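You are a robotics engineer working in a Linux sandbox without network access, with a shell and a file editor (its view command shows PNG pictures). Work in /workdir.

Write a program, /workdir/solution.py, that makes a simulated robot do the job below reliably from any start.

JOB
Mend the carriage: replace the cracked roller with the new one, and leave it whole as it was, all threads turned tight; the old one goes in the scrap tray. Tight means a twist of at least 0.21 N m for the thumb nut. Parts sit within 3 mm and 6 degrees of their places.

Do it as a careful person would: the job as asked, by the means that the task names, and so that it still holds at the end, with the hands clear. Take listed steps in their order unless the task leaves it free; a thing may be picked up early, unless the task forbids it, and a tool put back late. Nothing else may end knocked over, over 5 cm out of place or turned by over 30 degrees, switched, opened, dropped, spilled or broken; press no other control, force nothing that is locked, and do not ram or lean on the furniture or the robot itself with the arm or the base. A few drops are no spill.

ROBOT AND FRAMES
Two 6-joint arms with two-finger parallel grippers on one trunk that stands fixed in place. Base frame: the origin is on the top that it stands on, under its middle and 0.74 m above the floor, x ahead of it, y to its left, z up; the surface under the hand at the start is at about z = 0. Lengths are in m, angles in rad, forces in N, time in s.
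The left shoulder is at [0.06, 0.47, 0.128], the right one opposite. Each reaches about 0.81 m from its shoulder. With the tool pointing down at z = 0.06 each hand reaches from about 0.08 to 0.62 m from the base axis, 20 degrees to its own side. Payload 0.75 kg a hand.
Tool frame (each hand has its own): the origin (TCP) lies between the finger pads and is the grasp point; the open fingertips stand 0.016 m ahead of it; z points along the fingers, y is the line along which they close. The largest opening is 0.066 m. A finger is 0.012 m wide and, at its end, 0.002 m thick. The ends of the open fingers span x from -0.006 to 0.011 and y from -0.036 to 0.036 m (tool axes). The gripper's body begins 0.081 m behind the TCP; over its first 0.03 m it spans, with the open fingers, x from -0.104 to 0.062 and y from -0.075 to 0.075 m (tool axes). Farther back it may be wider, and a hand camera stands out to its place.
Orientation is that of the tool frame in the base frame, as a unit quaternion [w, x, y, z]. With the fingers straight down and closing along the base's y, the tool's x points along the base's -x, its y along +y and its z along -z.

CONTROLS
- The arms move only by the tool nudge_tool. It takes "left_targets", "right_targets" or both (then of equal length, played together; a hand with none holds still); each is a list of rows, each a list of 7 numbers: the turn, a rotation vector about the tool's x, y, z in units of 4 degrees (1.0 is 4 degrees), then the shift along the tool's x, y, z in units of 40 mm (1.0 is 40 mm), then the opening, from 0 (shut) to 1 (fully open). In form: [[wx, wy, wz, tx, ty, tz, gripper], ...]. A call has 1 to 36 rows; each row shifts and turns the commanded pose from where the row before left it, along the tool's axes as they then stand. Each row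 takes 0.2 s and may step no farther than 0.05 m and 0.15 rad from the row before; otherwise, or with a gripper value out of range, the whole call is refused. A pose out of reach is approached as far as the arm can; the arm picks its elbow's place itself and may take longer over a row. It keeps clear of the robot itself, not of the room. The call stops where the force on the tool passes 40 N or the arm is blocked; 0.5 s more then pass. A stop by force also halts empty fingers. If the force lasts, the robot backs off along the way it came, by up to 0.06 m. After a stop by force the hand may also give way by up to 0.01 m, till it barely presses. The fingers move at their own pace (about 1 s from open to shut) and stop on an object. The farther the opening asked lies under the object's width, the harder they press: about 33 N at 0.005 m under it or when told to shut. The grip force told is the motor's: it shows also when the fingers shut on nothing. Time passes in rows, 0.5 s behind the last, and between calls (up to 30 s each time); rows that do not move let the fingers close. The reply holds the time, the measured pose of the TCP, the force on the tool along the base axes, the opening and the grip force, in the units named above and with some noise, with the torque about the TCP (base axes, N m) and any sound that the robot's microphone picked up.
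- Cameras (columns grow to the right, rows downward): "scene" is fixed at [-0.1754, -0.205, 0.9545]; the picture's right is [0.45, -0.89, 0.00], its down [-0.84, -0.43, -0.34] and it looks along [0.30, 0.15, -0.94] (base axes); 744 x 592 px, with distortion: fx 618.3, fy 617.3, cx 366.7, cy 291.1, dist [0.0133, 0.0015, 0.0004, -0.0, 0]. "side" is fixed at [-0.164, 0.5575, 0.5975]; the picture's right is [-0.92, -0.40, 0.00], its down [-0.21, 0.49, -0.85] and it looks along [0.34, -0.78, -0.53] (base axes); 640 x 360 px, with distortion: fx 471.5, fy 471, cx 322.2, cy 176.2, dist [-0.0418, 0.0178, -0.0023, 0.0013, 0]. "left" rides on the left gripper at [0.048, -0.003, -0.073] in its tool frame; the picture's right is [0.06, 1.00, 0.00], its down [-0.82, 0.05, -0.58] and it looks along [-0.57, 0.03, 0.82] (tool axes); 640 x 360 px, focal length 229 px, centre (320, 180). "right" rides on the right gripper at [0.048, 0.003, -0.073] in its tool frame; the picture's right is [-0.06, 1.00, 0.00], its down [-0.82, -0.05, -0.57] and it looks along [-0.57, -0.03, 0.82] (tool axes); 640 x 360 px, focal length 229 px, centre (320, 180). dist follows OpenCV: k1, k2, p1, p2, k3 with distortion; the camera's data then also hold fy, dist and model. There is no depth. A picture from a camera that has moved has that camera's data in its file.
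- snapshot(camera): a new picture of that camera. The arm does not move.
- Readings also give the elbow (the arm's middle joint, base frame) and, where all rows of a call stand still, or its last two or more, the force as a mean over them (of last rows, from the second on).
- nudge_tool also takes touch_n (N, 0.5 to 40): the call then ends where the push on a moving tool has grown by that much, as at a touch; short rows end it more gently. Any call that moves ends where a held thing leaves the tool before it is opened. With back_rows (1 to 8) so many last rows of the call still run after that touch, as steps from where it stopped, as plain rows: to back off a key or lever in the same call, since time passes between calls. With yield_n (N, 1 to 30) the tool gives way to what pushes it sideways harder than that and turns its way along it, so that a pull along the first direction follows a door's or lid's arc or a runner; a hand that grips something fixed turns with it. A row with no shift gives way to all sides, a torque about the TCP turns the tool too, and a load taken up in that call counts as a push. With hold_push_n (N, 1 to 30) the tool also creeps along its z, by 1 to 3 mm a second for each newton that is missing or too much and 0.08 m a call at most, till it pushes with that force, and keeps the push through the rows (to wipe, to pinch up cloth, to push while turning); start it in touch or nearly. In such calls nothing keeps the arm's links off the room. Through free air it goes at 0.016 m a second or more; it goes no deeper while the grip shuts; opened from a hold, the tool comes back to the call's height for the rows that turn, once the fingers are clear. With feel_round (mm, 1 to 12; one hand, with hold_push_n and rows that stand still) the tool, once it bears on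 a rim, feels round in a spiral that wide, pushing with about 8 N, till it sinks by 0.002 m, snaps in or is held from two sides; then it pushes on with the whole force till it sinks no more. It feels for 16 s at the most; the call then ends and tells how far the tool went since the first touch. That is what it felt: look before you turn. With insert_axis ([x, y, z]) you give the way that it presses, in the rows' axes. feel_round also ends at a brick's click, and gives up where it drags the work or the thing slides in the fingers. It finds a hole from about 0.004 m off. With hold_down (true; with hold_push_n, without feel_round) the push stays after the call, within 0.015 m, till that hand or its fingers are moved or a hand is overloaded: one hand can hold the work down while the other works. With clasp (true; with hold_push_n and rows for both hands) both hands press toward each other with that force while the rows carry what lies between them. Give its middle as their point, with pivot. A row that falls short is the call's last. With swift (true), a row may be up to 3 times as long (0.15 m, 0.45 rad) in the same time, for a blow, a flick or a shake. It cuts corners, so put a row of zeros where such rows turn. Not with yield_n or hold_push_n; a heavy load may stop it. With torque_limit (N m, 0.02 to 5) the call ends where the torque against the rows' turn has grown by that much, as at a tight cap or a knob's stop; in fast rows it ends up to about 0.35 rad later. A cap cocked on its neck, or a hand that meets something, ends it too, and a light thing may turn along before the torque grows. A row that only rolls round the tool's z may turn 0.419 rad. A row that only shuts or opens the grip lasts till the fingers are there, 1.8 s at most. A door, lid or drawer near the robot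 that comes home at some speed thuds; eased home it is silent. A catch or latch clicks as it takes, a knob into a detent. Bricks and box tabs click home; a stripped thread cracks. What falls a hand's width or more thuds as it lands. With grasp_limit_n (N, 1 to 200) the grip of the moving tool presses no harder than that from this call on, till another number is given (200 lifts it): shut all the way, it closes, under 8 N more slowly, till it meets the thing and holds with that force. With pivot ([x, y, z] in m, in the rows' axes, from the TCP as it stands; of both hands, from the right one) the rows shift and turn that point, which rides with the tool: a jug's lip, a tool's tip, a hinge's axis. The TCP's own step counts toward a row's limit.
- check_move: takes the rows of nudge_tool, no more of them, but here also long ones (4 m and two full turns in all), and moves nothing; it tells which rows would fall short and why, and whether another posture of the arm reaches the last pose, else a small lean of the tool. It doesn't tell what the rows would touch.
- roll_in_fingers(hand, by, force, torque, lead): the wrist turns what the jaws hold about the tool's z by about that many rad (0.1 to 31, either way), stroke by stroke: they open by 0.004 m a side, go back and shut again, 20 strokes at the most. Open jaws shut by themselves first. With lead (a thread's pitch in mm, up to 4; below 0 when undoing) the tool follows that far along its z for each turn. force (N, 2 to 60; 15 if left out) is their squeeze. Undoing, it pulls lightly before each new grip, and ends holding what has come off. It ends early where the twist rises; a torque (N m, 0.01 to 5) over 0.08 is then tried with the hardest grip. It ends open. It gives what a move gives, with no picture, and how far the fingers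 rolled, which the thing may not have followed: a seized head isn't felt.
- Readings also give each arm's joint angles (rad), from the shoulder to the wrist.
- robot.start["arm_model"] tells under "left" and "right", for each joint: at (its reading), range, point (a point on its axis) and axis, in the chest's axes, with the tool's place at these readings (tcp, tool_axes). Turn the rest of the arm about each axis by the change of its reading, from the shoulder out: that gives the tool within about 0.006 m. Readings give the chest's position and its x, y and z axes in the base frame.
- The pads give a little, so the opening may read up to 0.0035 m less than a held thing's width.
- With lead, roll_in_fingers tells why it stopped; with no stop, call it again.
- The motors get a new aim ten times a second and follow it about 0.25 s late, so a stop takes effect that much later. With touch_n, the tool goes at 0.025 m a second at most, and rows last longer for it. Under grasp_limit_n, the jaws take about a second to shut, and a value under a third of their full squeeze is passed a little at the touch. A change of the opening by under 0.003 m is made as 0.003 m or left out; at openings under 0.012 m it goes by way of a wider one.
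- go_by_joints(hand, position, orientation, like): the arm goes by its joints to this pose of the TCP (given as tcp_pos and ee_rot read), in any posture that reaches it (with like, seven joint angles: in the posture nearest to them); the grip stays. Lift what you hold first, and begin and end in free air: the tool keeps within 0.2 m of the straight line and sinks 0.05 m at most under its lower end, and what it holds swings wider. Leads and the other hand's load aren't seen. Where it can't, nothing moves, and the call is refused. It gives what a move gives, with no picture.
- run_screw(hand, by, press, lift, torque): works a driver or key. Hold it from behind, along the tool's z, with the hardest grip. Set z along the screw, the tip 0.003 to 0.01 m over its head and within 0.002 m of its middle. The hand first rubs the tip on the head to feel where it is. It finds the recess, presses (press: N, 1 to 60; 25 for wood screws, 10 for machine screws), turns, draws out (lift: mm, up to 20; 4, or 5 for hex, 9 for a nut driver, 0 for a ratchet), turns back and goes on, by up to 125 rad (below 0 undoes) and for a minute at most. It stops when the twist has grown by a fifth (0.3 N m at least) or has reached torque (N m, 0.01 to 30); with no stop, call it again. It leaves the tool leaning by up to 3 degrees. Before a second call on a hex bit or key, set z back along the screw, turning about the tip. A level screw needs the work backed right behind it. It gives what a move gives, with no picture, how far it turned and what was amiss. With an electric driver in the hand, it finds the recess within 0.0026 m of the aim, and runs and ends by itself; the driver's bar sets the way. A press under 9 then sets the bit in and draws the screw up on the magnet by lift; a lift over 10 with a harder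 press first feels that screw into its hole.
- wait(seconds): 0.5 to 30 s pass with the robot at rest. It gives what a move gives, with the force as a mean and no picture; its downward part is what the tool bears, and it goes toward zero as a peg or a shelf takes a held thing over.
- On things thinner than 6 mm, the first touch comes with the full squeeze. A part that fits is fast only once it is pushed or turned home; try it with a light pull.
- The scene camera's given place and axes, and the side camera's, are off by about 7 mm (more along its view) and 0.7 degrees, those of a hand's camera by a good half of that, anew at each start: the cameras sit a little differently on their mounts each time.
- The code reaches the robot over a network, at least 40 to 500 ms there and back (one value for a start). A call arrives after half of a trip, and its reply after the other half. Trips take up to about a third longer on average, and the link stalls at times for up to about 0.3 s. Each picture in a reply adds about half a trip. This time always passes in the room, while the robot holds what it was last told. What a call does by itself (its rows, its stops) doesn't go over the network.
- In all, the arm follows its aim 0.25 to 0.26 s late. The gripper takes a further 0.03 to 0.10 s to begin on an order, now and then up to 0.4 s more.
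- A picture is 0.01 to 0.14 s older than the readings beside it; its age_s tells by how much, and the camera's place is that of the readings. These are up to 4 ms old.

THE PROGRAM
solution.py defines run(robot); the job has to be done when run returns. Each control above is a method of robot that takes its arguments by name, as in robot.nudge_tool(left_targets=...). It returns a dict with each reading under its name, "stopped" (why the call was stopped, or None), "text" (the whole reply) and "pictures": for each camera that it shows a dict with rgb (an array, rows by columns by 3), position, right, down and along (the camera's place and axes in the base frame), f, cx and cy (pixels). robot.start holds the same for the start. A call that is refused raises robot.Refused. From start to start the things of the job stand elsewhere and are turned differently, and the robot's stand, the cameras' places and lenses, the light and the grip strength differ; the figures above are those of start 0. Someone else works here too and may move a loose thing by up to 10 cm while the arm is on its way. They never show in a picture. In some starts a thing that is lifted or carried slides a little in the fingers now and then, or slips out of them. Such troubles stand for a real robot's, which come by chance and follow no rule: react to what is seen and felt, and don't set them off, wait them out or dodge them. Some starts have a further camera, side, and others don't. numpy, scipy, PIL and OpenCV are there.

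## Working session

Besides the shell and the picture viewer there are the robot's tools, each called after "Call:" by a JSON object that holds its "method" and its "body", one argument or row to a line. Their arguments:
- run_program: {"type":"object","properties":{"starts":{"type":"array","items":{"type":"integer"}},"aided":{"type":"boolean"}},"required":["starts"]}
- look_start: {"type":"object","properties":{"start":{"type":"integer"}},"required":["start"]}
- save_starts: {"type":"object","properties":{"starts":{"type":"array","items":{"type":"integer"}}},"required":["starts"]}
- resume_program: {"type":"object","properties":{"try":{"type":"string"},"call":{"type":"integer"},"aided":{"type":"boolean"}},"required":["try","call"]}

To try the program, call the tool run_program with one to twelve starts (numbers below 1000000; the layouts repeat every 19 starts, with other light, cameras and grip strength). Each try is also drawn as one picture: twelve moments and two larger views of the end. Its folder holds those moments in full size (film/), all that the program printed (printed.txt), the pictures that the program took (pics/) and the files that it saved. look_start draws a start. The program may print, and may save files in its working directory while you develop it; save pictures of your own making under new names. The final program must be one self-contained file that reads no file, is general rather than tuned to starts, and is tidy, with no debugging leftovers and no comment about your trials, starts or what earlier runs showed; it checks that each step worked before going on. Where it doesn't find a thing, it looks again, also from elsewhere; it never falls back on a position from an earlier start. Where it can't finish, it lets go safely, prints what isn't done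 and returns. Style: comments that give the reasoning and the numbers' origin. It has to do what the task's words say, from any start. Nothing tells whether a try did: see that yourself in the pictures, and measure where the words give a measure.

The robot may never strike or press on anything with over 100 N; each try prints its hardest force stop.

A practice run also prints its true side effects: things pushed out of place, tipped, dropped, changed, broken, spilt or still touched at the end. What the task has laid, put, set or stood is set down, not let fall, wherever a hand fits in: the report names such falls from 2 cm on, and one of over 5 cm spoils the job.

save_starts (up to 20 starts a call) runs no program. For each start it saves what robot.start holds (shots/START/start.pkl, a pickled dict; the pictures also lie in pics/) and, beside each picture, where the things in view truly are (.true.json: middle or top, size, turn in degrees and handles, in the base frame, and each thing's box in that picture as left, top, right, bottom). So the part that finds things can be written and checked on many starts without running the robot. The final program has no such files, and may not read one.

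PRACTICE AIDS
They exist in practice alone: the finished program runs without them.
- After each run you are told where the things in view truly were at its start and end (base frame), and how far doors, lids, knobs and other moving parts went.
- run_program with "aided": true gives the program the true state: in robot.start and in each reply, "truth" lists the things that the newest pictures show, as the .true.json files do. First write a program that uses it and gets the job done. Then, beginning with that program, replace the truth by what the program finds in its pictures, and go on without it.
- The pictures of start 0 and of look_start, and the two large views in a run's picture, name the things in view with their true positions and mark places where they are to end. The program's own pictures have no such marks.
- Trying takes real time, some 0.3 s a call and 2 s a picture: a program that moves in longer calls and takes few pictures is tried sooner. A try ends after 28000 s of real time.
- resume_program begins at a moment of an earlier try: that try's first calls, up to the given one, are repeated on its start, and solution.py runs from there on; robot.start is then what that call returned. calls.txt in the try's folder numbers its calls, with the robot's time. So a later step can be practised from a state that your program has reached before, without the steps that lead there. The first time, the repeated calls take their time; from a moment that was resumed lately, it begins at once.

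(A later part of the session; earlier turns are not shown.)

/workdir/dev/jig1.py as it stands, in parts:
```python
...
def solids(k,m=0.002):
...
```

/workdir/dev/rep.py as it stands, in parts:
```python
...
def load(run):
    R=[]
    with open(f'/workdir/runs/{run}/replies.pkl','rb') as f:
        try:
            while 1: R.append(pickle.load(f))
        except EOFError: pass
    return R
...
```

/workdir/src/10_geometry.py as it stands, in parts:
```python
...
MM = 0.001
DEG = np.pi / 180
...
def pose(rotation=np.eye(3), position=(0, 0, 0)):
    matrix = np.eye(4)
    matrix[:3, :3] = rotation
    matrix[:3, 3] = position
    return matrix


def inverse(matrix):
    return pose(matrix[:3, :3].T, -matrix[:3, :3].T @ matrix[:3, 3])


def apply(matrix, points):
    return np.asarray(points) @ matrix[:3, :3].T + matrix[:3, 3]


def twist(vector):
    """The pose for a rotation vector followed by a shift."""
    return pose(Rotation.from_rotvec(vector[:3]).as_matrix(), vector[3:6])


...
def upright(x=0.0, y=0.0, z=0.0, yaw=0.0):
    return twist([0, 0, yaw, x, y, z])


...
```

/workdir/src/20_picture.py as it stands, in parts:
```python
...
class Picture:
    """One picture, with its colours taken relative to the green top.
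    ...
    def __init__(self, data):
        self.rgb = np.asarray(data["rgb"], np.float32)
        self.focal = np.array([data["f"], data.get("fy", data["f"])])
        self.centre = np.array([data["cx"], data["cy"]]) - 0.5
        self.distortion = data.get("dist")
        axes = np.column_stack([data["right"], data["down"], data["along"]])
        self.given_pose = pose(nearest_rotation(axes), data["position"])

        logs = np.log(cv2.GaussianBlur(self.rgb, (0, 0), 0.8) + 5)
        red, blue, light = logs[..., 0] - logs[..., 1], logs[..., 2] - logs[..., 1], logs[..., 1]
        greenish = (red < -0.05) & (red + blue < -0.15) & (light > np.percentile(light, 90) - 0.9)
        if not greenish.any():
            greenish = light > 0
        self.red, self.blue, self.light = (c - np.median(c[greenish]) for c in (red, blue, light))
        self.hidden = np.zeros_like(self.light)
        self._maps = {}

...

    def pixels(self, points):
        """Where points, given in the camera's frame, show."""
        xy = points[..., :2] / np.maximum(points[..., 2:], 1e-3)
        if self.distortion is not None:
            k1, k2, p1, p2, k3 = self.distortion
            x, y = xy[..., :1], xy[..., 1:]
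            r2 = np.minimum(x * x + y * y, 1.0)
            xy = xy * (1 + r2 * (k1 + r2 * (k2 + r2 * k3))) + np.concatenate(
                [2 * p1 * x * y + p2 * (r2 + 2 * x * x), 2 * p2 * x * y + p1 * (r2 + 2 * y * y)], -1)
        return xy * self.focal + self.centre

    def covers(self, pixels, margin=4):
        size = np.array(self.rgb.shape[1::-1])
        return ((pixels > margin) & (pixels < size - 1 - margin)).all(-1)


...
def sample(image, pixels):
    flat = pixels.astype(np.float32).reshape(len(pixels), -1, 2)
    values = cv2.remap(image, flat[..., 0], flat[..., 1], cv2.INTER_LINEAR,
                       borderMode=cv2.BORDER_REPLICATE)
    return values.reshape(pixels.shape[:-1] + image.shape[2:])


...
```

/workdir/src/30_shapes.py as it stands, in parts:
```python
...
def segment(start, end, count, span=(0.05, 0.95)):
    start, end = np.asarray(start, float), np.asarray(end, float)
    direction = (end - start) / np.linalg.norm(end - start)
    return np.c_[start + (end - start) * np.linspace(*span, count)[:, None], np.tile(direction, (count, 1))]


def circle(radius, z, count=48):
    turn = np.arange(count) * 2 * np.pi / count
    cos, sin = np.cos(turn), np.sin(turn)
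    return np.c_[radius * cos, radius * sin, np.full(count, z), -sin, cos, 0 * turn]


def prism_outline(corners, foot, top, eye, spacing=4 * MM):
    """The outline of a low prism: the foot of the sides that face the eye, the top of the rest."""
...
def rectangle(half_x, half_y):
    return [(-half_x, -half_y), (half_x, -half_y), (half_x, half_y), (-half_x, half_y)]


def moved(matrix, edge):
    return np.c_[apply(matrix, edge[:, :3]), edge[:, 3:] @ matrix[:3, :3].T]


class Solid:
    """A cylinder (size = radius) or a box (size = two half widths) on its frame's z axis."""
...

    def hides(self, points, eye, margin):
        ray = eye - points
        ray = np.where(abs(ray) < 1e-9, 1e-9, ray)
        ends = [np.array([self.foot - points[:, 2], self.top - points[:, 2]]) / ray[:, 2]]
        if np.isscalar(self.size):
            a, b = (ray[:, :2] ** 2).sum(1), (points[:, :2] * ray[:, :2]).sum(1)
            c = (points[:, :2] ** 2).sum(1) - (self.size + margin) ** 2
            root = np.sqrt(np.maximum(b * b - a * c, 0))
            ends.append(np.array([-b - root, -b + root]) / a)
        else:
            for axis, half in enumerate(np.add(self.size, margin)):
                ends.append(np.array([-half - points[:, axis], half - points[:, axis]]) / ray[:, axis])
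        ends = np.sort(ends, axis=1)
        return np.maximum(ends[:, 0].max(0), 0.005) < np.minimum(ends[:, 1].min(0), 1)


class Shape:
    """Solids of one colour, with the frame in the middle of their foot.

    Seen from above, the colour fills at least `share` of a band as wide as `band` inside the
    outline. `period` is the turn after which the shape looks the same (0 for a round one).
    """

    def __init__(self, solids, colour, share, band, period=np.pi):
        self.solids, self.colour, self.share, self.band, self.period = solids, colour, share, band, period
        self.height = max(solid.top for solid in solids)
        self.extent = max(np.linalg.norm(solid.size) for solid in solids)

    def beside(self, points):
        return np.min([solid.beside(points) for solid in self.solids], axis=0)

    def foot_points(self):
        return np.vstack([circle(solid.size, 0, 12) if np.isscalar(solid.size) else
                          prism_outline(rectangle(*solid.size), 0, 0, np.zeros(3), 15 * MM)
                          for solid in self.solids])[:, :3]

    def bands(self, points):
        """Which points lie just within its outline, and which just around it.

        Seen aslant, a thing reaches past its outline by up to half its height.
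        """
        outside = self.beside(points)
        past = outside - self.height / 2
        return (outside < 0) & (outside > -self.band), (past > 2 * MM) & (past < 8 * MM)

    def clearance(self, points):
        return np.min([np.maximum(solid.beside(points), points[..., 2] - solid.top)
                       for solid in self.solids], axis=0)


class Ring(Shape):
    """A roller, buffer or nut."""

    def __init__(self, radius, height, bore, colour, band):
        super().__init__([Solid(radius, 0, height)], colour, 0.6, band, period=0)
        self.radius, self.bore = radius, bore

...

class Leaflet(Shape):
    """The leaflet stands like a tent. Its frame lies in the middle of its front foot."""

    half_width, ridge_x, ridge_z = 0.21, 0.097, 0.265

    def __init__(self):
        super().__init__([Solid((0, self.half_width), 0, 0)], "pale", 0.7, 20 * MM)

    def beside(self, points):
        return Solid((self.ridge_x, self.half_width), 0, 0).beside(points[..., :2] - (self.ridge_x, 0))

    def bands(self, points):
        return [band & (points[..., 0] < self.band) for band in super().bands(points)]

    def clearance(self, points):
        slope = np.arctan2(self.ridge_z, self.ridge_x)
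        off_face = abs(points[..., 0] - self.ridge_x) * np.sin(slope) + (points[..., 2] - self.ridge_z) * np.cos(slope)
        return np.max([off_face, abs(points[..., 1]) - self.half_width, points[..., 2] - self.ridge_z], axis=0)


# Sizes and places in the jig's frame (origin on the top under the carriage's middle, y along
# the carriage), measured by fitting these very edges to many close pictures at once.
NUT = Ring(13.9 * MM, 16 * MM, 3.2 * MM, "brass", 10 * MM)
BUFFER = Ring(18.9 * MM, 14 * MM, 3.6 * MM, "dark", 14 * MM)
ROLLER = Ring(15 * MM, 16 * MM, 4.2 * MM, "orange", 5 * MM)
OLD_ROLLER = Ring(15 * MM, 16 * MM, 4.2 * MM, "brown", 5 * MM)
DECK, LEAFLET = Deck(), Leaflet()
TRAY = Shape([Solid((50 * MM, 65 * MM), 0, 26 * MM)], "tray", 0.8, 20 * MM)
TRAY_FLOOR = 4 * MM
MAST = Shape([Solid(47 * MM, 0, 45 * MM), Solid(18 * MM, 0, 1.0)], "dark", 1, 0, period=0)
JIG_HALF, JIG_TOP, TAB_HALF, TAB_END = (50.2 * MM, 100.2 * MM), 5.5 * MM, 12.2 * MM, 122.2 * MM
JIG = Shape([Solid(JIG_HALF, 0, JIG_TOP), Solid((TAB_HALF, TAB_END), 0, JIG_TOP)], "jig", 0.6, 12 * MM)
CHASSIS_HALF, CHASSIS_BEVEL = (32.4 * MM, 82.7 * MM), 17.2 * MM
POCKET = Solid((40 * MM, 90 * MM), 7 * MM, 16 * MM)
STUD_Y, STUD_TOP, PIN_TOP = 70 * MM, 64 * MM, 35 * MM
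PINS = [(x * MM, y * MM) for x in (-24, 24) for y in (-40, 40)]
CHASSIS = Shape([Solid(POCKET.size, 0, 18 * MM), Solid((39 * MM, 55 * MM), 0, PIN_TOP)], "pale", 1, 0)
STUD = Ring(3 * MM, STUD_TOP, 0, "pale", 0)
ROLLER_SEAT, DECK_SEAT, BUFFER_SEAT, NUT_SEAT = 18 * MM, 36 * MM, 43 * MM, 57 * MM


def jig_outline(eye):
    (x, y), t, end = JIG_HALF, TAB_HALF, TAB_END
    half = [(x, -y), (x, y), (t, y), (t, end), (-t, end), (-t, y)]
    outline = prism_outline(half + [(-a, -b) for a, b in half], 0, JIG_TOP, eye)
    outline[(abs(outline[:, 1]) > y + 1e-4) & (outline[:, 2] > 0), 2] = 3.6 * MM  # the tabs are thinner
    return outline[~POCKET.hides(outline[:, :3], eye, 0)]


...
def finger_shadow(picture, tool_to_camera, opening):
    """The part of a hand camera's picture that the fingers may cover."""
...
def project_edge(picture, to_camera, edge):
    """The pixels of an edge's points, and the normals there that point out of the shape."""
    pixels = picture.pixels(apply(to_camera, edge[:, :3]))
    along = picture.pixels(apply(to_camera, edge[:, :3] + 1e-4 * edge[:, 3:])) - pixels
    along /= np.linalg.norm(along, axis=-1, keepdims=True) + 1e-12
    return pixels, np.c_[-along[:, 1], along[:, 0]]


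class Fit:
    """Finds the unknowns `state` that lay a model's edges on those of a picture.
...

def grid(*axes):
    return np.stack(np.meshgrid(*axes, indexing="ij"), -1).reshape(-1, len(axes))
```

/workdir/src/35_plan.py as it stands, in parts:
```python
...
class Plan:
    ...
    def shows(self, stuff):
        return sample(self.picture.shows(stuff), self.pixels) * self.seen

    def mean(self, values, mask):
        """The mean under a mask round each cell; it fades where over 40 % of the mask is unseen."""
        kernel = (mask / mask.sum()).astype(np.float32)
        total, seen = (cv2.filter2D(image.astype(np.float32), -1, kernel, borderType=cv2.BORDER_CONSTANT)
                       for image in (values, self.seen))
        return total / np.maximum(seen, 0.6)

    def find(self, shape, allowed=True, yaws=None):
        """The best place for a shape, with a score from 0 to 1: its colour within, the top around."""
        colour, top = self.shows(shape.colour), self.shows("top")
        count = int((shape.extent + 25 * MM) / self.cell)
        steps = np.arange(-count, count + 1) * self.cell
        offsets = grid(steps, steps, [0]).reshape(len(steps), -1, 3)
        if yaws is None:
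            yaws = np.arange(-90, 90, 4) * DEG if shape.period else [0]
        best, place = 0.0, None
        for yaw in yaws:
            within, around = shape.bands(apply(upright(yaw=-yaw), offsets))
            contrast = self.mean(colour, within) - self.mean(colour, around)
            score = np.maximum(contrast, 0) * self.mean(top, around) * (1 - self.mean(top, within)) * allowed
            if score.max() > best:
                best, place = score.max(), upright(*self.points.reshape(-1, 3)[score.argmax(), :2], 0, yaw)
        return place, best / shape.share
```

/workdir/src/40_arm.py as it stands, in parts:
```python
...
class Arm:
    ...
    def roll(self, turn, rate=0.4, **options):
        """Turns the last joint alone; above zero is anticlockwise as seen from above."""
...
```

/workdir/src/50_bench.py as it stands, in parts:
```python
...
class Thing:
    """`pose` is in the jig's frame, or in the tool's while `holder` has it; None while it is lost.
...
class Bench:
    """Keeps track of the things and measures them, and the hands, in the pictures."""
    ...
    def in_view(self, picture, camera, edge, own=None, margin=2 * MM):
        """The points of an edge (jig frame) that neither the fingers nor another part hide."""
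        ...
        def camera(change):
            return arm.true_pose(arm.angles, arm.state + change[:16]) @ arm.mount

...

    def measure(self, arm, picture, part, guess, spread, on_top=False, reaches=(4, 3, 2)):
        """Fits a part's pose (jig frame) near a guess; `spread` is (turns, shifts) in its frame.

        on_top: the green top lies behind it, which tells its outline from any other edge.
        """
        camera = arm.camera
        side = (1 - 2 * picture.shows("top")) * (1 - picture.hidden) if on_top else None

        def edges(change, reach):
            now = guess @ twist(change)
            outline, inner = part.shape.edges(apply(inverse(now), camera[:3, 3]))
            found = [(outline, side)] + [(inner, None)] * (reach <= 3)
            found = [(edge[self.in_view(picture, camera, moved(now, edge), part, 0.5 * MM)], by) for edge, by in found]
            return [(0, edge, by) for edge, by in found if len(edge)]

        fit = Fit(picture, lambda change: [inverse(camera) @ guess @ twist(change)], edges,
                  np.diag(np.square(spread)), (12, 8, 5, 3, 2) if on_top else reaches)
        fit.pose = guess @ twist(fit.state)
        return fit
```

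View /workdir/view/t.png

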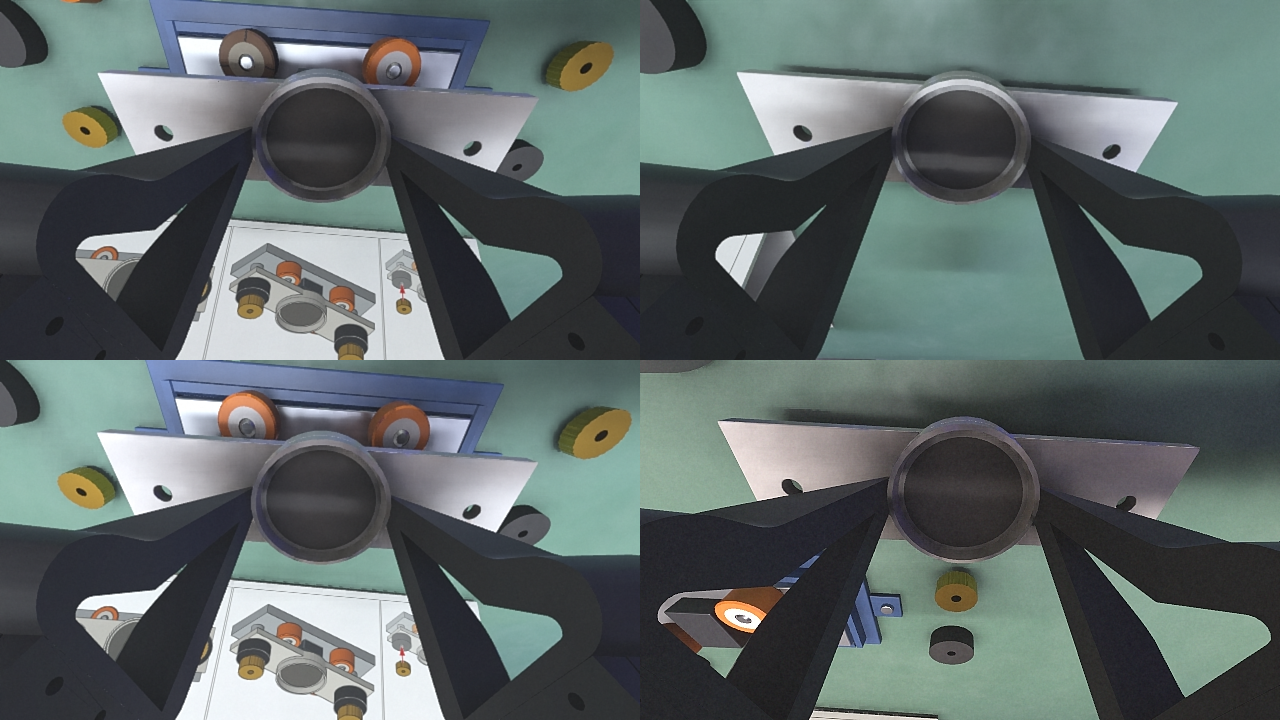

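```bash
cd /workdir; cp -r src src_old1; python3 - <<'EOF'
import re
s=open('src/30_shapes.py').read()
a=s.index('class Shape:'); b=s.index('class Leaflet')
s=s[:a]+'''class Shape:
    """Solids of one colour, with the frame in the middle of their foot.

    Seen from above, the colour fills at least `share` of a band as wide as `band` inside the
    outline. `round` says that a turn about its z axis makes no difference.
    """

    def __init__(self, solids, colour=None, share=0.6, band=0.0):
        self.solids, self.colour, self.share, self.band = solids, colour, share, band
        self.round = all(np.isscalar(solid.size) for solid in solids)
        self.height = max(solid.top for solid in solids)
        self.extent = max(np.linalg.norm(solid.size) for solid in solids)
        self.middle = np.array([0, 0, self.height / 2])
        self.corners = np.vstack([solid.rim(z) for solid in solids for z in (solid.foot, solid.top)])

    def beside(self, points):
        return np.min([solid.beside(points) for solid in self.solids], axis=0)

    def bands(self, points):
        """Which points lie just within its outline, and which just around it.

        Seen aslant, a thing reaches past its outline by up to half its height.
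        """
        outside = self.beside(points)
        past = outside - self.height / 2
        return (outside < 0) & (outside > -self.band), (past > 2 * MM) & (past < 8 * MM)

    def clearance(self, points):
        return np.min([np.maximum(solid.beside(points), np.maximum(points[..., 2] - solid.top, solid.foot - points[..., 2]))
                       for solid in self.solids], axis=0)

    def hides(self, points, eye, margin):
        return np.any([solid.hides(points, eye, margin) for solid in self.solids], axis=0)

    def lowest(self, place):
        return apply(place, self.corners)[:, 2].min()


class Ring(Shape):
    """A roller, buffer or nut.

    Its side shows between the heights `rims`. `circles` are the radii of further sharp edges on
    its faces. Only the nut has a `boss`, on which it stands, and so a right way up.
    """

    def __init__(self, radius, height, rims, circles, colour, band, boss=None, chamfered=False):
        super().__init__([Solid(radius, rims[0] if boss else 0, height)] + [Solid(boss, 0, rims[0])] * bool(boss),
                         colour, band=band)
        self.radius, self.side, self.circles = radius, Solid(radius, *rims), circles
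        self.boss, self.chamfered = self.solids[1] if boss else None, chamfered

    def edges(self, eye):
        """Its outline against what lies behind it, and the edges within that."""
        outline, near_arc = self.side.outline(eye)
        inner = [near_arc[:0 if self.chamfered else None]]
        if abs(eye[2] - self.middle[2]) > 0.3 * np.linalg.norm(eye):
            inner += [circle(radius, self.height * (eye[2] > 0), 12 + int(radius / MM)) for radius in self.circles]
        if self.boss:
            outline = outline[~self.boss.hides(outline[:, :3], eye, 0)]
            boss = np.vstack(self.boss.outline(eye))
            inner.append(boss[(boss[:, 2] < self.boss.top) & ~self.side.hides(boss[:, :3], eye, 0)])
        return outline, np.vstack(inner)

    def attitudes(self):
        """Rotations that point its axis every way, about 18 degrees apart (a spiral on the sphere)."""
        index = np.arange(120 if self.boss else 64)
        return Rotation.from_euler("ZY", np.c_[index * 2.4, np.arccos(1 - index / 60)]).as_matrix()


class Deck(Shape):
    """The plate with the cup in its middle and a hole for each stud."""

    radius, plate, half, boss = 29 * MM, 7.25 * MM, (23.9 * MM, 86.9 * MM), None

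    def __init__(self):
        super().__init__([Solid(self.half, 0, self.plate), Solid(self.radius, 0, 16 * MM)], "pale", band=15 * MM)

    def edges(self, eye):
        """It mirrors its surroundings, so only the top face, its holes and the cup's floor show well."""
        outline = prism_outline(rectangle(*self.half), self.plate, self.plate, eye)
        holes = [moved(upright(y=y), circle(3.9 * MM, self.plate, 12)) for y in (-STUD_Y, STUD_Y)]
        return (outline[~self.solids[1].hides(outline[:, :3], eye, 2 * MM)],
                np.vstack([circle(23.9 * MM, 10.9 * MM), *holes]))

    def attitudes(self):
        """Every turn, and as far aslant as it can lean on the carriage."""
        return Rotation.from_euler("ZXY", grid(np.arange(-90, 90, 6), np.arange(-24, 25, 12), [-20, 0, 20]),
                                   degrees=True).as_matrix()


class Tray(Shape):
    floor, wall = 4 * MM, 2 * MM

    def __init__(self):
        super().__init__([Solid((50 * MM, 65 * MM), 0, 26 * MM)], "tray", 0.8, 20 * MM)

    def clearance(self, points):
        return np.maximum(abs(self.beside(points) + self.wall) - self.wall, points[..., 2] - self.height)


'''+s[b:]
a=s.index('class Leaflet'); b=s.index('def jig_outline')
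s=s[:a]+'''class Leaflet(Shape):
    """The leaflet stands like a tent. Its frame lies in the middle of its front foot."""

    half_width, ridge_x, ridge_z = 0.21, 0.097, 0.265

    def __init__(self):
        super().__init__([Solid((MM, self.half_width), 0, 0)], "pale", 0.7, 20 * MM)

    def beside(self, points):
        """It covers all that lies behind it, too."""
        return Solid((1, self.half_width), 0, 0).beside(points[..., :2] - (1, 0))

    def bands(self, points):
        return [band & (points[..., 0] < self.band) for band in super().bands(points)]

    def clearance(self, points):
        slope = np.arctan2(self.ridge_z, self.ridge_x)
        off_face = abs(points[..., 0] - self.ridge_x) * np.sin(slope) + (points[..., 2] - self.ridge_z) * np.cos(slope)
        return np.max([off_face, abs(points[..., 1]) - self.half_width, points[..., 2] - self.ridge_z], axis=0)


# Sizes and places in the jig's frame (origin on the top under the carriage's middle, y along
# the carriage), measured by fitting these very edges to many close pictures at once.
NUT = Ring(14 * MM, 16 * MM, (3.9 * MM, 15.7 * MM), [3.3 * MM], "brass", 10 * MM, boss=8 * MM)
BUFFER = Ring(18.9 * MM, 14 * MM, (-0.6 * MM, 13.6 * MM), [3.6 * MM], "dark", 14 * MM)
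ROLLER, OLD_ROLLER = (Ring(15 * MM, 16 * MM, (0.3 * MM, 15.2 * MM), [4.3 * MM, 9.7 * MM], colour, 5 * MM, chamfered=True)
                      for colour in ("orange", "brown"))
DECK, TRAY, LEAFLET = Deck(), Tray(), Leaflet()
MAST = Shape([Solid(47 * MM, 0, 45 * MM), Solid(36 * MM, 0, 85 * MM), Solid(18 * MM, 0, 1.0)], "dark")
JIG_HALF, JIG_TOP, TAB_HALF, TAB_END = (50.2 * MM, 100.2 * MM), 5.5 * MM, 12.2 * MM, 122.2 * MM
JIG = Shape([Solid(JIG_HALF, 0, JIG_TOP), Solid((TAB_HALF, TAB_END), 0, JIG_TOP)], "jig", band=12 * MM)
CHASSIS_HALF, CHASSIS_BEVEL = (32.4 * MM, 82.7 * MM), 17.2 * MM
POCKET = Solid((40 * MM, 90 * MM), 7 * MM, 16 * MM)
STUD_Y, STUD_TOP, PIN_TOP = 70 * MM, 64 * MM, 35 * MM
PINS = [(x * MM, y * MM) for x in (-24, 24) for y in (-40, 40)]
ROLLER_SEAT, DECK_SEAT, BUFFER_SEAT, NUT_SEAT = 18 * MM, 36 * MM, 43 * MM, 57 * MM
CHASSIS = Shape([Solid(POCKET.size, 0, ROLLER_SEAT)])
STUD = Shape([Solid(3 * MM, 0, STUD_TOP), Solid(7 * MM, 0, DECK_SEAT)])
PIN = Shape([Solid(4 * MM, 0, PIN_TOP)])


'''+s[b:]
s=s.replace('''    def hides(self, points, eye, margin):
        ray = eye''','''    def rim(self, z):
        if np.isscalar(self.size):
            return circle(self.size, z, 16)[:, :3]
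        corners = np.c_[rectangle(*self.size), np.full(4, z)]
        return np.vstack([corners, prism_outline(corners[:, :2], z, z, np.zeros(3), 15 * MM)[:, :3]])

    def outline(self, eye):
        """A cylinder's outline, and the near arc of the face that shows."""
        rims = circle(self.size, self.foot), circle(self.size, self.top)
        facing = (rims[0][:, :2] @ eye[:2] / self.size - self.size) / np.linalg.norm(eye)
        shown = eye[2] < self.foot, eye[2] > self.top
        outline = [rim[(facing > 0) != face] for rim, face in zip(rims, shown)]
        count = int((self.top - self.foot) * facing.max() / (2.5 * MM))
        outline += [segment(rims[0][k, :3], rims[1][k, :3], count, (0.2, 0.8))
                    for k in np.flatnonzero((facing > 0) != np.roll(facing > 0, 1))]
        outline = np.vstack(outline)
        outward, to_eye = outline[:, :3] - (0, 0, (self.foot + self.top) / 2), eye - outline[:, :3]
        outline[:, 3:] *= np.sign((np.cross(outward, outline[:, 3:]) * to_eye).sum(1))[:, None]
        return outline, np.vstack([rim[(facing > 0.15) & face] for rim, face in zip(rims, shown)])

    def hides(self, points, eye, margin):
        ray = eye''')
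s=s.replace('''def grid(*axes):
    return np.stack(np.meshgrid(*axes, indexing="ij"), -1).reshape(-1, len(axes))


''','')
open('src/30_shapes.py','w').write(s)
g=open('src/10_geometry.py').read()
g=g.rstrip('\n')+'''


def grid(*axes):
    return np.stack(np.meshgrid(*axes, indexing="ij"), -1).reshape(-1, len(axes))


'''
open('src/10_geometry.py','w').write(g)
p=open('src/35_plan.py').read()
p=p.replace("yaws = np.arange(-90, 90, 4) * DEG if shape.period else [0]","yaws = [0] if shape.round else np.arange(-90, 90, 4) * DEG")
open('src/35_plan.py','w').write(p)
EOF
tail -22 src/30_shapes.py
```

```text
                own = np.array(frames(state))[bodies[:, 0].astype(int)]
                local = np.einsum("nij,nj->ni", own[:, :3, :3], points) + own[:, :3, 3]
                return ((picture.pixels(local) - self.seen) * normals).sum(1)

            slope = derivative(misfit, self.state)
            for scale in np.geomspace(reach / 2, reach / 5, 5):
                error = misfit(self.state)
                weighted = slope.T / (1 + (error / scale) ** 2) / self.EDGE_NOISE ** 2
                self.spread = np.linalg.inv(weighted @ slope + prior)
                self.state = self.state - self.spread @ (weighted @ error + prior @ self.state)
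            self.close = abs(misfit(self.state)) < 0.8
            self.count, self.share = self.close.sum(), self.close.sum() / expected


def best_start(picture, to_camera, edge, side, candidates, width):
    """Of many states, the one whose edge has most of `side` within and least of it without."""
    pixels, normals = project_edge(picture, to_camera(candidates[len(candidates) // 2]), edge)
    pixels = np.array([picture.pixels(apply(to_camera(state), edge[:, :3])) for state in candidates])
    drop = sample(side, pixels - width * normals) - sample(side, pixels + width * normals)
    return candidates[(drop * picture.covers(pixels)).sum(1).argmax()]
```

```bash
cd /workdir; python3 - <<'EOF'
p=open('src/20_picture.py').read()
p=p.replace('''        logs = np.log(cv2.GaussianBlur(self.rgb, (0, 0), 0.8) + 5)
''','''        self.logs = logs = np.log(cv2.GaussianBlur(self.rgb, (0, 0), 0.8) + 5)
''')
p=p.replace('''        self.hidden = np.zeros_like(self.light)
''','''        self.hidden = np.zeros_like(self.light)  # where the fingers are in the way
        self.camera = None                       # the camera's true pose in the jig's frame
''')
p=p.replace('''    def pixels(self, points):''','''    def side(self, stuff):
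        """A map that is high on that stuff and low on the top and the jig, which lie round it."""
        return (1.6 * self.shows(stuff) - 0.9 * (self.shows("top") + self.shows("jig"))) * (1 - self.hidden)

    def pixels(self, points):''')
open('src/20_picture.py','w').write(p)
s=open('src/50_bench.py').read()
a=s.index('    def measure(')
s=s[:a]+'''    def measure(self, picture, part, guess, spread, axes=np.eye(3), reaches=(10, 6, 4, 3, 2)):
        """Fits a part's pose near a guess; `spread` is that of turns and shifts along `axes`."""
        frame = pose(axes, apply(guess, part.shape.middle))
        rest, to_camera, side = inverse(frame) @ guess, inverse(picture.camera), picture.side(part.shape.colour)

        def edges(change, reach):
            now = frame @ twist(change) @ rest
            outline, inner = part.shape.edges(apply(inverse(now), picture.camera[:3, 3]))
            found = [(outline, side)] if reach > 3 else [(outline, None), (inner, None)]
            found = [(edge[self.in_view(picture, picture.camera, moved(now, edge), part, 0.5 * MM)], by)
                     for edge, by in found if len(edge)]
            return [(0, edge, by) for edge, by in found if len(edge)]

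        fit = Fit(picture, lambda change: [to_camera @ frame @ twist(change) @ rest], edges,
                  np.diag(np.square(spread)), reaches)
        fit.pose = frame @ twist(fit.state) @ rest
        return fit

    @staticmethod
    def likely_poses(picture, shape, attitudes, middles, count):
        """Tries a shape's edges in each attitude and at each place; gives the best few poses."""
        to_camera, side, centre = inverse(picture.camera), picture.side(shape.colour), middles.mean(0)
        tried = []
        for attitude in attitudes:
            place = pose(attitude, centre - attitude @ shape.middle)
            outline, inner = shape.edges(apply(inverse(place), picture.camera[:3, 3]))
            edge = moved(place, outline if shape.round else np.vstack([outline, inner]))
            step = 3 * project_edge(picture, to_camera, edge)[1]
            pixels = picture.pixels(apply(to_camera, edge[:, :3] + (middles - centre)[:, None]))
            within, without = pixels - step, pixels + step
            score = np.minimum(np.linalg.norm(sample(picture.logs, within) - sample(picture.logs, without), axis=2), 0.6)
            score += np.clip(sample(side, within) - sample(side, without), -1, 1) * (np.arange(len(edge)) < len(outline))
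            shown = picture.covers(pixels) & (sample(picture.hidden, within) + sample(picture.hidden, without) < 0.1)
            score = (score * shown).sum(1) / (shown.sum(1) + 0.2 * len(edge))
            tried.append((score.max(), upright(*middles[score.argmax()] - centre) @ place))
        return [place for _, place in sorted(tried, key=lambda item: -item[0])[:count]]


'''
open('src/50_bench.py','w').write(s)
EOF
cat src/[1-5]*.py > /tmp/core.py
cat > dev/hand1.py <<'EOF'
import sys,pickle,re; sys.path.insert(0,'/tmp')
from core import *
np.set_printoptions(suppress=True,precision=1,linewidth=200)
def shape_of(n): return OLD_ROLLER if 'cracked' in n else ROLLER if 'roller' in n else NUT if 'nut' in n else BUFFER if 'buffer' in n else DECK
def setup(m):
    b=Bench(None); b.parts=[Thing(n,shape_of(n),T) for n,T in m['others']]; part=Thing(m['name'],shape_of(m['name']))
    p=Picture(m['data']); p.camera=m['camera']; p.hidden=finger_shadow(p,inverse(m['camera'])@m['tool'],m['opening'])
    return b,part,p
if __name__=='__main__':
  for run in sys.argv[1:]:
    M=pickle.load(open(f'runs/{run}/measures.pkl','rb')); last=None
    for m in M:
        if not m['held']: last=None; continue
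        b,part,p=setup(m)
        if last!=m['name']: ref=inverse(m['tool'])@m['guess']; print(m['name'],ref[:3,3]*1e3,np.degrees(ref[:2,2]))
        last=m['name']; g=m['tool']@ref; out=[]
        for sp in ([.7*DEG,.7*DEG,1*DEG,.8*MM,.4*MM,.6*MM],[1*DEG,4*DEG,3*DEG,3*MM,.5*MM,3*MM]):
            f=b.measure(p,part,g,sp,m['tool'][:3,:3],(4,3,2))
            out.append(f"{np.degrees(f.state[:3])} {f.state[3:]*1e3} {f.count} {f.share:.2f}")
        t=re.findall(r'-?\d+\.',m['true'])[:3]
        print('  ',m['n'],' | '.join(out),'sd',np.degrees(np.sqrt(f.spread[1,1])).round(1),np.sqrt(np.diag(f.spread)[[3,5]])*1e3, 'true-ref',m['tool'][:3,:3].T@(np.array(t,float)-g[:3,3]*1e3) if t else '')
EOF
python3 dev/hand1.py 007_start0 | cut -c1-170
```

```text
right thumb nut [ 1.1  0.  19.6] [-0.4  0.1]
   73 [-0.1 -0.2 -0. ] [-0.9 -0.  -1. ] 59 0.98 | [-0.1 -0.3  0. ] [-0.7 -0.1 -1.3] 59 0.98 sd 0.6 [0.2 0.4] true-ref [ 0.2 -0.3 -2.1]
   75 [-0.1 -0.3 -0. ] [-1.  -0.1 -0.8] 60 1.00 | [-0.2 -0.7  0. ] [-1.  -0.1 -1. ] 60 1.00 sd 0.6 [0.2 0.4] true-ref [-1.2 -0.5 -1.9]
right buffer [ 2.   0.  18.7] [-0.1  0.2]
   86 [-0.1 -0.5 -0. ] [-0.2 -0.1  0.2] 48 0.80 | [-0.2 -0.8 -0.4] [-0.4 -0.1  0.4] 51 0.86 sd 0.5 [0.2 0.3] true-ref [ 0.  -0.7 -0. ]
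   88 [-0.  -0.5 -0. ] [-0.2 -0.   0.2] 54 0.90 | [-0.1 -1.1 -0.3] [-0.2 -0.   0.3] 54 0.90 sd 0.5 [0.2 0.3] true-ref [-0.9  0.2  0.7]
left thumb nut [ 0.9 -0.  17.8] [ 0.3 -0.1]
   148 [ 0.  -0.3  0. ] [-0.8  0.1 -0.6] 50 0.85 | [ 0. -1.  0.] [-0.8  0.1 -0.8] 51 0.86 sd 0.7 [0.2 0.4] true-ref [ 0.2  0.2 -1.4]
   150 [ 0.1 -0.5  0. ] [-0.8  0.1 -0.7] 52 0.88 | [ 0.1 -1.1  0. ] [-0.7  0.1 -0.9] 54 0.92 sd 0.6 [0.2 0.4] true-ref [-0.9 -0.1 -1.7]
left buffer [ 0.9 -0.  19.2] [0.1 0.3]
   161 [ 0.1 -0.5 -0. ] [-0.4  0.   0.3] 48 0.79 | [ 0.1 -1.  -0. ] [-0.5  0.   0.5] 52 0.87 sd 0.5 [0.2 0.3] true-ref [ 0.2  0.5 -0.3]
   163 [ 0.  -0.5 -0. ] [-0.3  0.   0.2] 52 0.85 | [ 0. -1. -0.] [-0.4  0.   0.4] 56 0.93 sd 0.5 [0.2 0.3] true-ref [-1.   0.1  0.2]
deck [ 2.  -0.  25.4] [-0.4 -0.3]
   177 [ 0.2 -0.   0.1] [ 0.1  0.  -0. ] 123 0.96 | [ 0.2 -0.   0.1] [ 0.1  0.  -0. ] 123 0.96 sd 0.3 [0.  0.1] true-ref [-0.4 -0.1  0. ]
   179 [0.2 0.  0.1] [ 0.1  0.  -0. ] 128 1.00 | [0.2 0.1 0.1] [ 0.1  0.  -0. ] 122 0.95 sd 0.3 [0.  0.1] true-ref [0.  0.  0.8]
cracked roller [ 0.9  0.  18.8] [-0.2 -0.4]
   197 [-0.3  0.5 -0. ] [-0.3  0.1 -0.5] 66 0.93 | [-0.4  0.9  0. ] [-0.2  0.1 -0.6] 66 0.93 sd 0.5 [0.2 0.3] true-ref [ 0.2  0.1 -0.4]
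   199 [-0.1  0.4 -0. ] [-0.2  0.  -0.6] 71 1.00 | [-0.2  0.5  0. ] [-0.2  0.  -0.7] 71 1.00 sd 0.5 [0.2 0.3] true-ref [-1.   0.3 -0.1]
new roller [ 1.4  0.  18.8] [0.1 0. ]
   211 [-0.1  0.6  0. ] [ 3.5 -0.  -0.4] 71 0.99 | [-0.2  0.9  0.1] [ 3.7 -0.  -0.8] 71 0.99 sd 0.5 [0.1 0.3] true-ref [ 2.8 -0.5 -0.6]
   213 [-0.1  0.6  0. ] [ 3.5 -0.  -0.4] 70 0.97 | [-0.2  0.9  0. ] [ 3.7 -0.  -0.8] 70 0.97 sd 0.5 [0.1 0.3] true-ref [ 3.1 -0.2 -0.4]
   223 [-0.1  0.6  0. ] [ 3.5 -0.  -0.4] 69 0.96 | [-0.2  1.  -0.1] [ 3.7 -0.  -0.8] 70 0.97 sd 0.5 [0.1 0.3] true-ref [ 3.5  0.2 -0.5]
   228 [-0.1  0.5  0. ] [ 3.5 -0.  -0.5] 70 0.97 | [-0.2  0.8 -0.1] [ 3.7 -0.  -0.9] 70 0.97 sd 0.5 [0.1 0.3] true-ref [ 3.7 -0.1 -0.6]
   230 [-0.1  0.8  0. ] [ 3.4 -0.  -0.3] 63 0.88 | [-0.2  1.3  0.2] [ 3.6 -0.  -0.6] 65 0.90 sd 0.5 [0.1 0.3] true-ref [ 3.9 -0.1 -0.1]
deck [ 1.3 -0.  24.8] [-0.3 -0. ]
   243 [ 0.1 -0.1  0. ] [0.2 0.  0. ] 120 0.95 | [ 0.1 -0.  -0. ] [0.2 0.  0. ] 118 0.93 sd 0.3 [0.  0.1] true-ref [-0.6 -0.5  0.6]
   245 [ 0. -0.  0.] [0.2 0.  0. ] 122 0.98 | [ 0. -0.  0.] [0.2 0.  0. ] 122 0.98 sd 0.3 [0.  0.1] true-ref [ 0.9 -0.3 -0.2]
   251 [ 0.  -0.1 -0. ] [0.2 0.  0. ] 121 0.97 | [ 0.  -0.1 -0. ] [0.2 0.  0. ] 121 0.97 sd 0.3 [0.  0.1] true-ref [-0.  -0.6 -0.6]
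   261 [-0. -0.  0.] [0.2 0.  0. ] 119 0.96 | [-0.  -0.1  0. ] [0.2 0.  0. ] 119 0.96 sd 0.3 [0.  0.1] true-ref [ 0.8 -0.2 -0.4]
   263 [-0.1 -0.1 -0. ] [ 0.2  0.  -0.1] 119 0.96 | [-0.1 -0.1 -0. ] [ 0.2  0.  -0.1] 119 0.96 sd 0.3 [0.  0.1] true-ref [ 0.9 -0.3 -0.4]
   269 [-0.1 -0.  -0. ] [ 0.2  0.  -0.1] 120 0.97 | [-0.1 -0.1 -0. ] [ 0.2  0.  -0.1] 121 0.98 sd 0.3 [0.  0.1] true-ref [ 0.9 -0.8  0.1]
   272 [-0.1 -0.1  0. ] [ 0.1  0.  -0. ] 122 0.98 | [-0.1 -0.1  0. ] [ 0.1  0.  -0. ] 122 0.98 sd 0.3 [0.  0.1] true-ref [ 0.2 -0.3 -0.6]
   274 [-0.2  0.2 -0.8] [ 1.  -0.  -0.3] 86 0.67 | [-0.3  0.4 -0.8] [ 1.  -0.  -0.3] 87 0.68 sd 0.3 [0.1 0.1] true-ref [ 0.3  0.2 -0.2]
left buffer [ 0.6 -0.  18. ] [0. 0.]
   287 [-0.  -0.5 -0. ] [-0.2  0.1  0.4] 54 0.90 | [-0.  -1.1 -0. ] [-0.4  0.1  0.7] 57 0.95 sd 0.5 [0.2 0.3] true-ref [-0.7  0.2  0.2]
   289 [-0.  -0.4  0. ] [-0.3  0.   0.6] 46 0.77 | [-0.1 -1.1 -0. ] [-0.5  0.1  0.9] 53 0.90 sd 0.5 [0.2 0.3] true-ref [-0.5  0.5  0.1]
   296 [-0.  -0.3 -0. ] [-0.3  0.1  0.7] 50 0.83 | [-0.1 -0.8 -0. ] [-0.5  0.1  1.1] 54 0.92 sd 0.5 [0.2 0.3] true-ref [-0.2 -0.3  0.8]
   298 [-0.1 -0.4 -0. ] [-0.3  0.1  0.6] 48 0.80 | [-0. -1. -0.] [-0.5  0.1  1. ] 53 0.88 sd 0.5 [0.2 0.3] true-ref [-0.5 -0.4  0.7]
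   300 [-0.  -0.4  0. ] [-0.4  0.1  0.6] 47 0.77 | [ 0.1 -0.6  0. ] [-0.4  0.1  0.7] 41 0.79 sd 0.6 [0.2 0.3] true-ref [0.3 0.4 0.4]
left thumb nut [ 0.8  0.  18.4] [0.1 0.1]
   313 [-0.  -0.4 -0. ] [-0.1  0.   0.2] 55 0.92 | [ 0.1 -1.6  0. ] [-0.5  0.   0.7] 52 0.87 sd 0.7 [0.2 0.4] true-ref [-0.6  0.2 -0.6]
   315 [-0.1 -0.3 -0. ] [-0.1  0.1  0.3] 60 1.00 | [-0.3 -1.1 -0. ] [-0.4  0.1  0.7] 59 0.97 sd 0.6 [0.2 0.4] true-ref [ 0.2  0.5 -0.4]
   318 [-0.2 -0.3 -0. ] [-0.1  0.1  0.3] 57 0.95 | [-0.2 -0.9 -0. ] [-0.3  0.1  0.6] 58 0.95 sd 0.7 [0.2 0.4] true-ref [ 0.3 -0.  -0.8]
   320 [-0.  -1.6 -0. ] [-0.  -0.   0.1] 44 0.75 | [-0.4 -4.5 -0.1] [-0.5  0.   0.6] 56 0.93 sd 0.6 [0.2 0.3] true-ref [-0.7  0.5 -0.6]
right buffer [ 0.9  0.  18.5] [ 0.5 -0.1]
   345 [-0.  -0.3 -0. ] [0.5 0.  0.3] 51 0.85 | [ 0.  -0.7 -0.2] [ 0.4 -0.   0.5] 52 0.88 sd 0.5 [0.2 0.3] true-ref [-0.5 -0.5  0.7]
   347 [ 0.1 -0.5 -0. ] [0.4 0.  0.5] 50 0.83 | [ 0.2 -1.  -0.1] [ 0.3 -0.   0.8] 51 0.86 sd 0.5 [0.2 0.3] true-ref [ 0.9 -0.5  0.3]
   357 [ 0.1 -0.4 -0. ] [ 0.4 -0.   0.5] 49 0.82 | [ 0.3 -0.9 -0.2] [ 0.3 -0.1  0.8] 52 0.88 sd 0.5 [0.2 0.3] true-ref [1.2 0.2 0.4]
   363 [ 0.2 -0.4 -0. ] [0.5 0.  0.4] 47 0.78 | [ 0.3 -0.9 -0.2] [ 0.3 -0.   0.7] 50 0.83 sd 0.5 [0.2 0.3] true-ref [ 1.1 -0.2  0.2]
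   365 [ 0.2 -0.2 -0. ] [ 0.4 -0.   0.3] 45 0.75 | [ 0.1 -2.7  0.2] [-0.5 -0.1  1.9] 30 0.70 sd 1.3 [0.5 0.8] true-ref [0.4 0.2 0.4]
right thumb nut [ 2.6  0.  20.1] [-0.2  0.2]
   382 [-0.1 -0.2 -0. ] [-0.  -0.1 -0.1] 57 0.93 | [-0.3 -0.7 -0. ] [-0.  -0.1 -0.2] 55 0.92 sd 0.6 [0.2 0.4] true-ref [-0.  -0.3 -0.2]
   384 [ 0.1 -0.1 -0. ] [ 0.1 -0.  -0.2] 52 0.85 | [ 0.1 -0.1 -0. ] [ 0.2 -0.1 -0.4] 51 0.84 sd 0.7 [0.2 0.4] true-ref [ 0.4 -0.2 -0.7]
   394 [-0.  -0.3 -0. ] [ 0.1 -0.1 -0.2] 58 0.95 | [-0.  -0.5 -0. ] [ 0.1 -0.1 -0.3] 57 0.93 sd 0.6 [0.2 0.4] true-ref [ 0.6 -0.1 -1.3]
   402 [ 0.1 -1.4 -0. ] [-0.2 -0.1 -0.3] 54 0.90 | [-0.2 -3.3 -0. ] [-0.5 -0.1 -0.1] 54 0.92 sd 0.6 [0.2 0.3] true-ref [-0.6 -0.2 -1. ]
```

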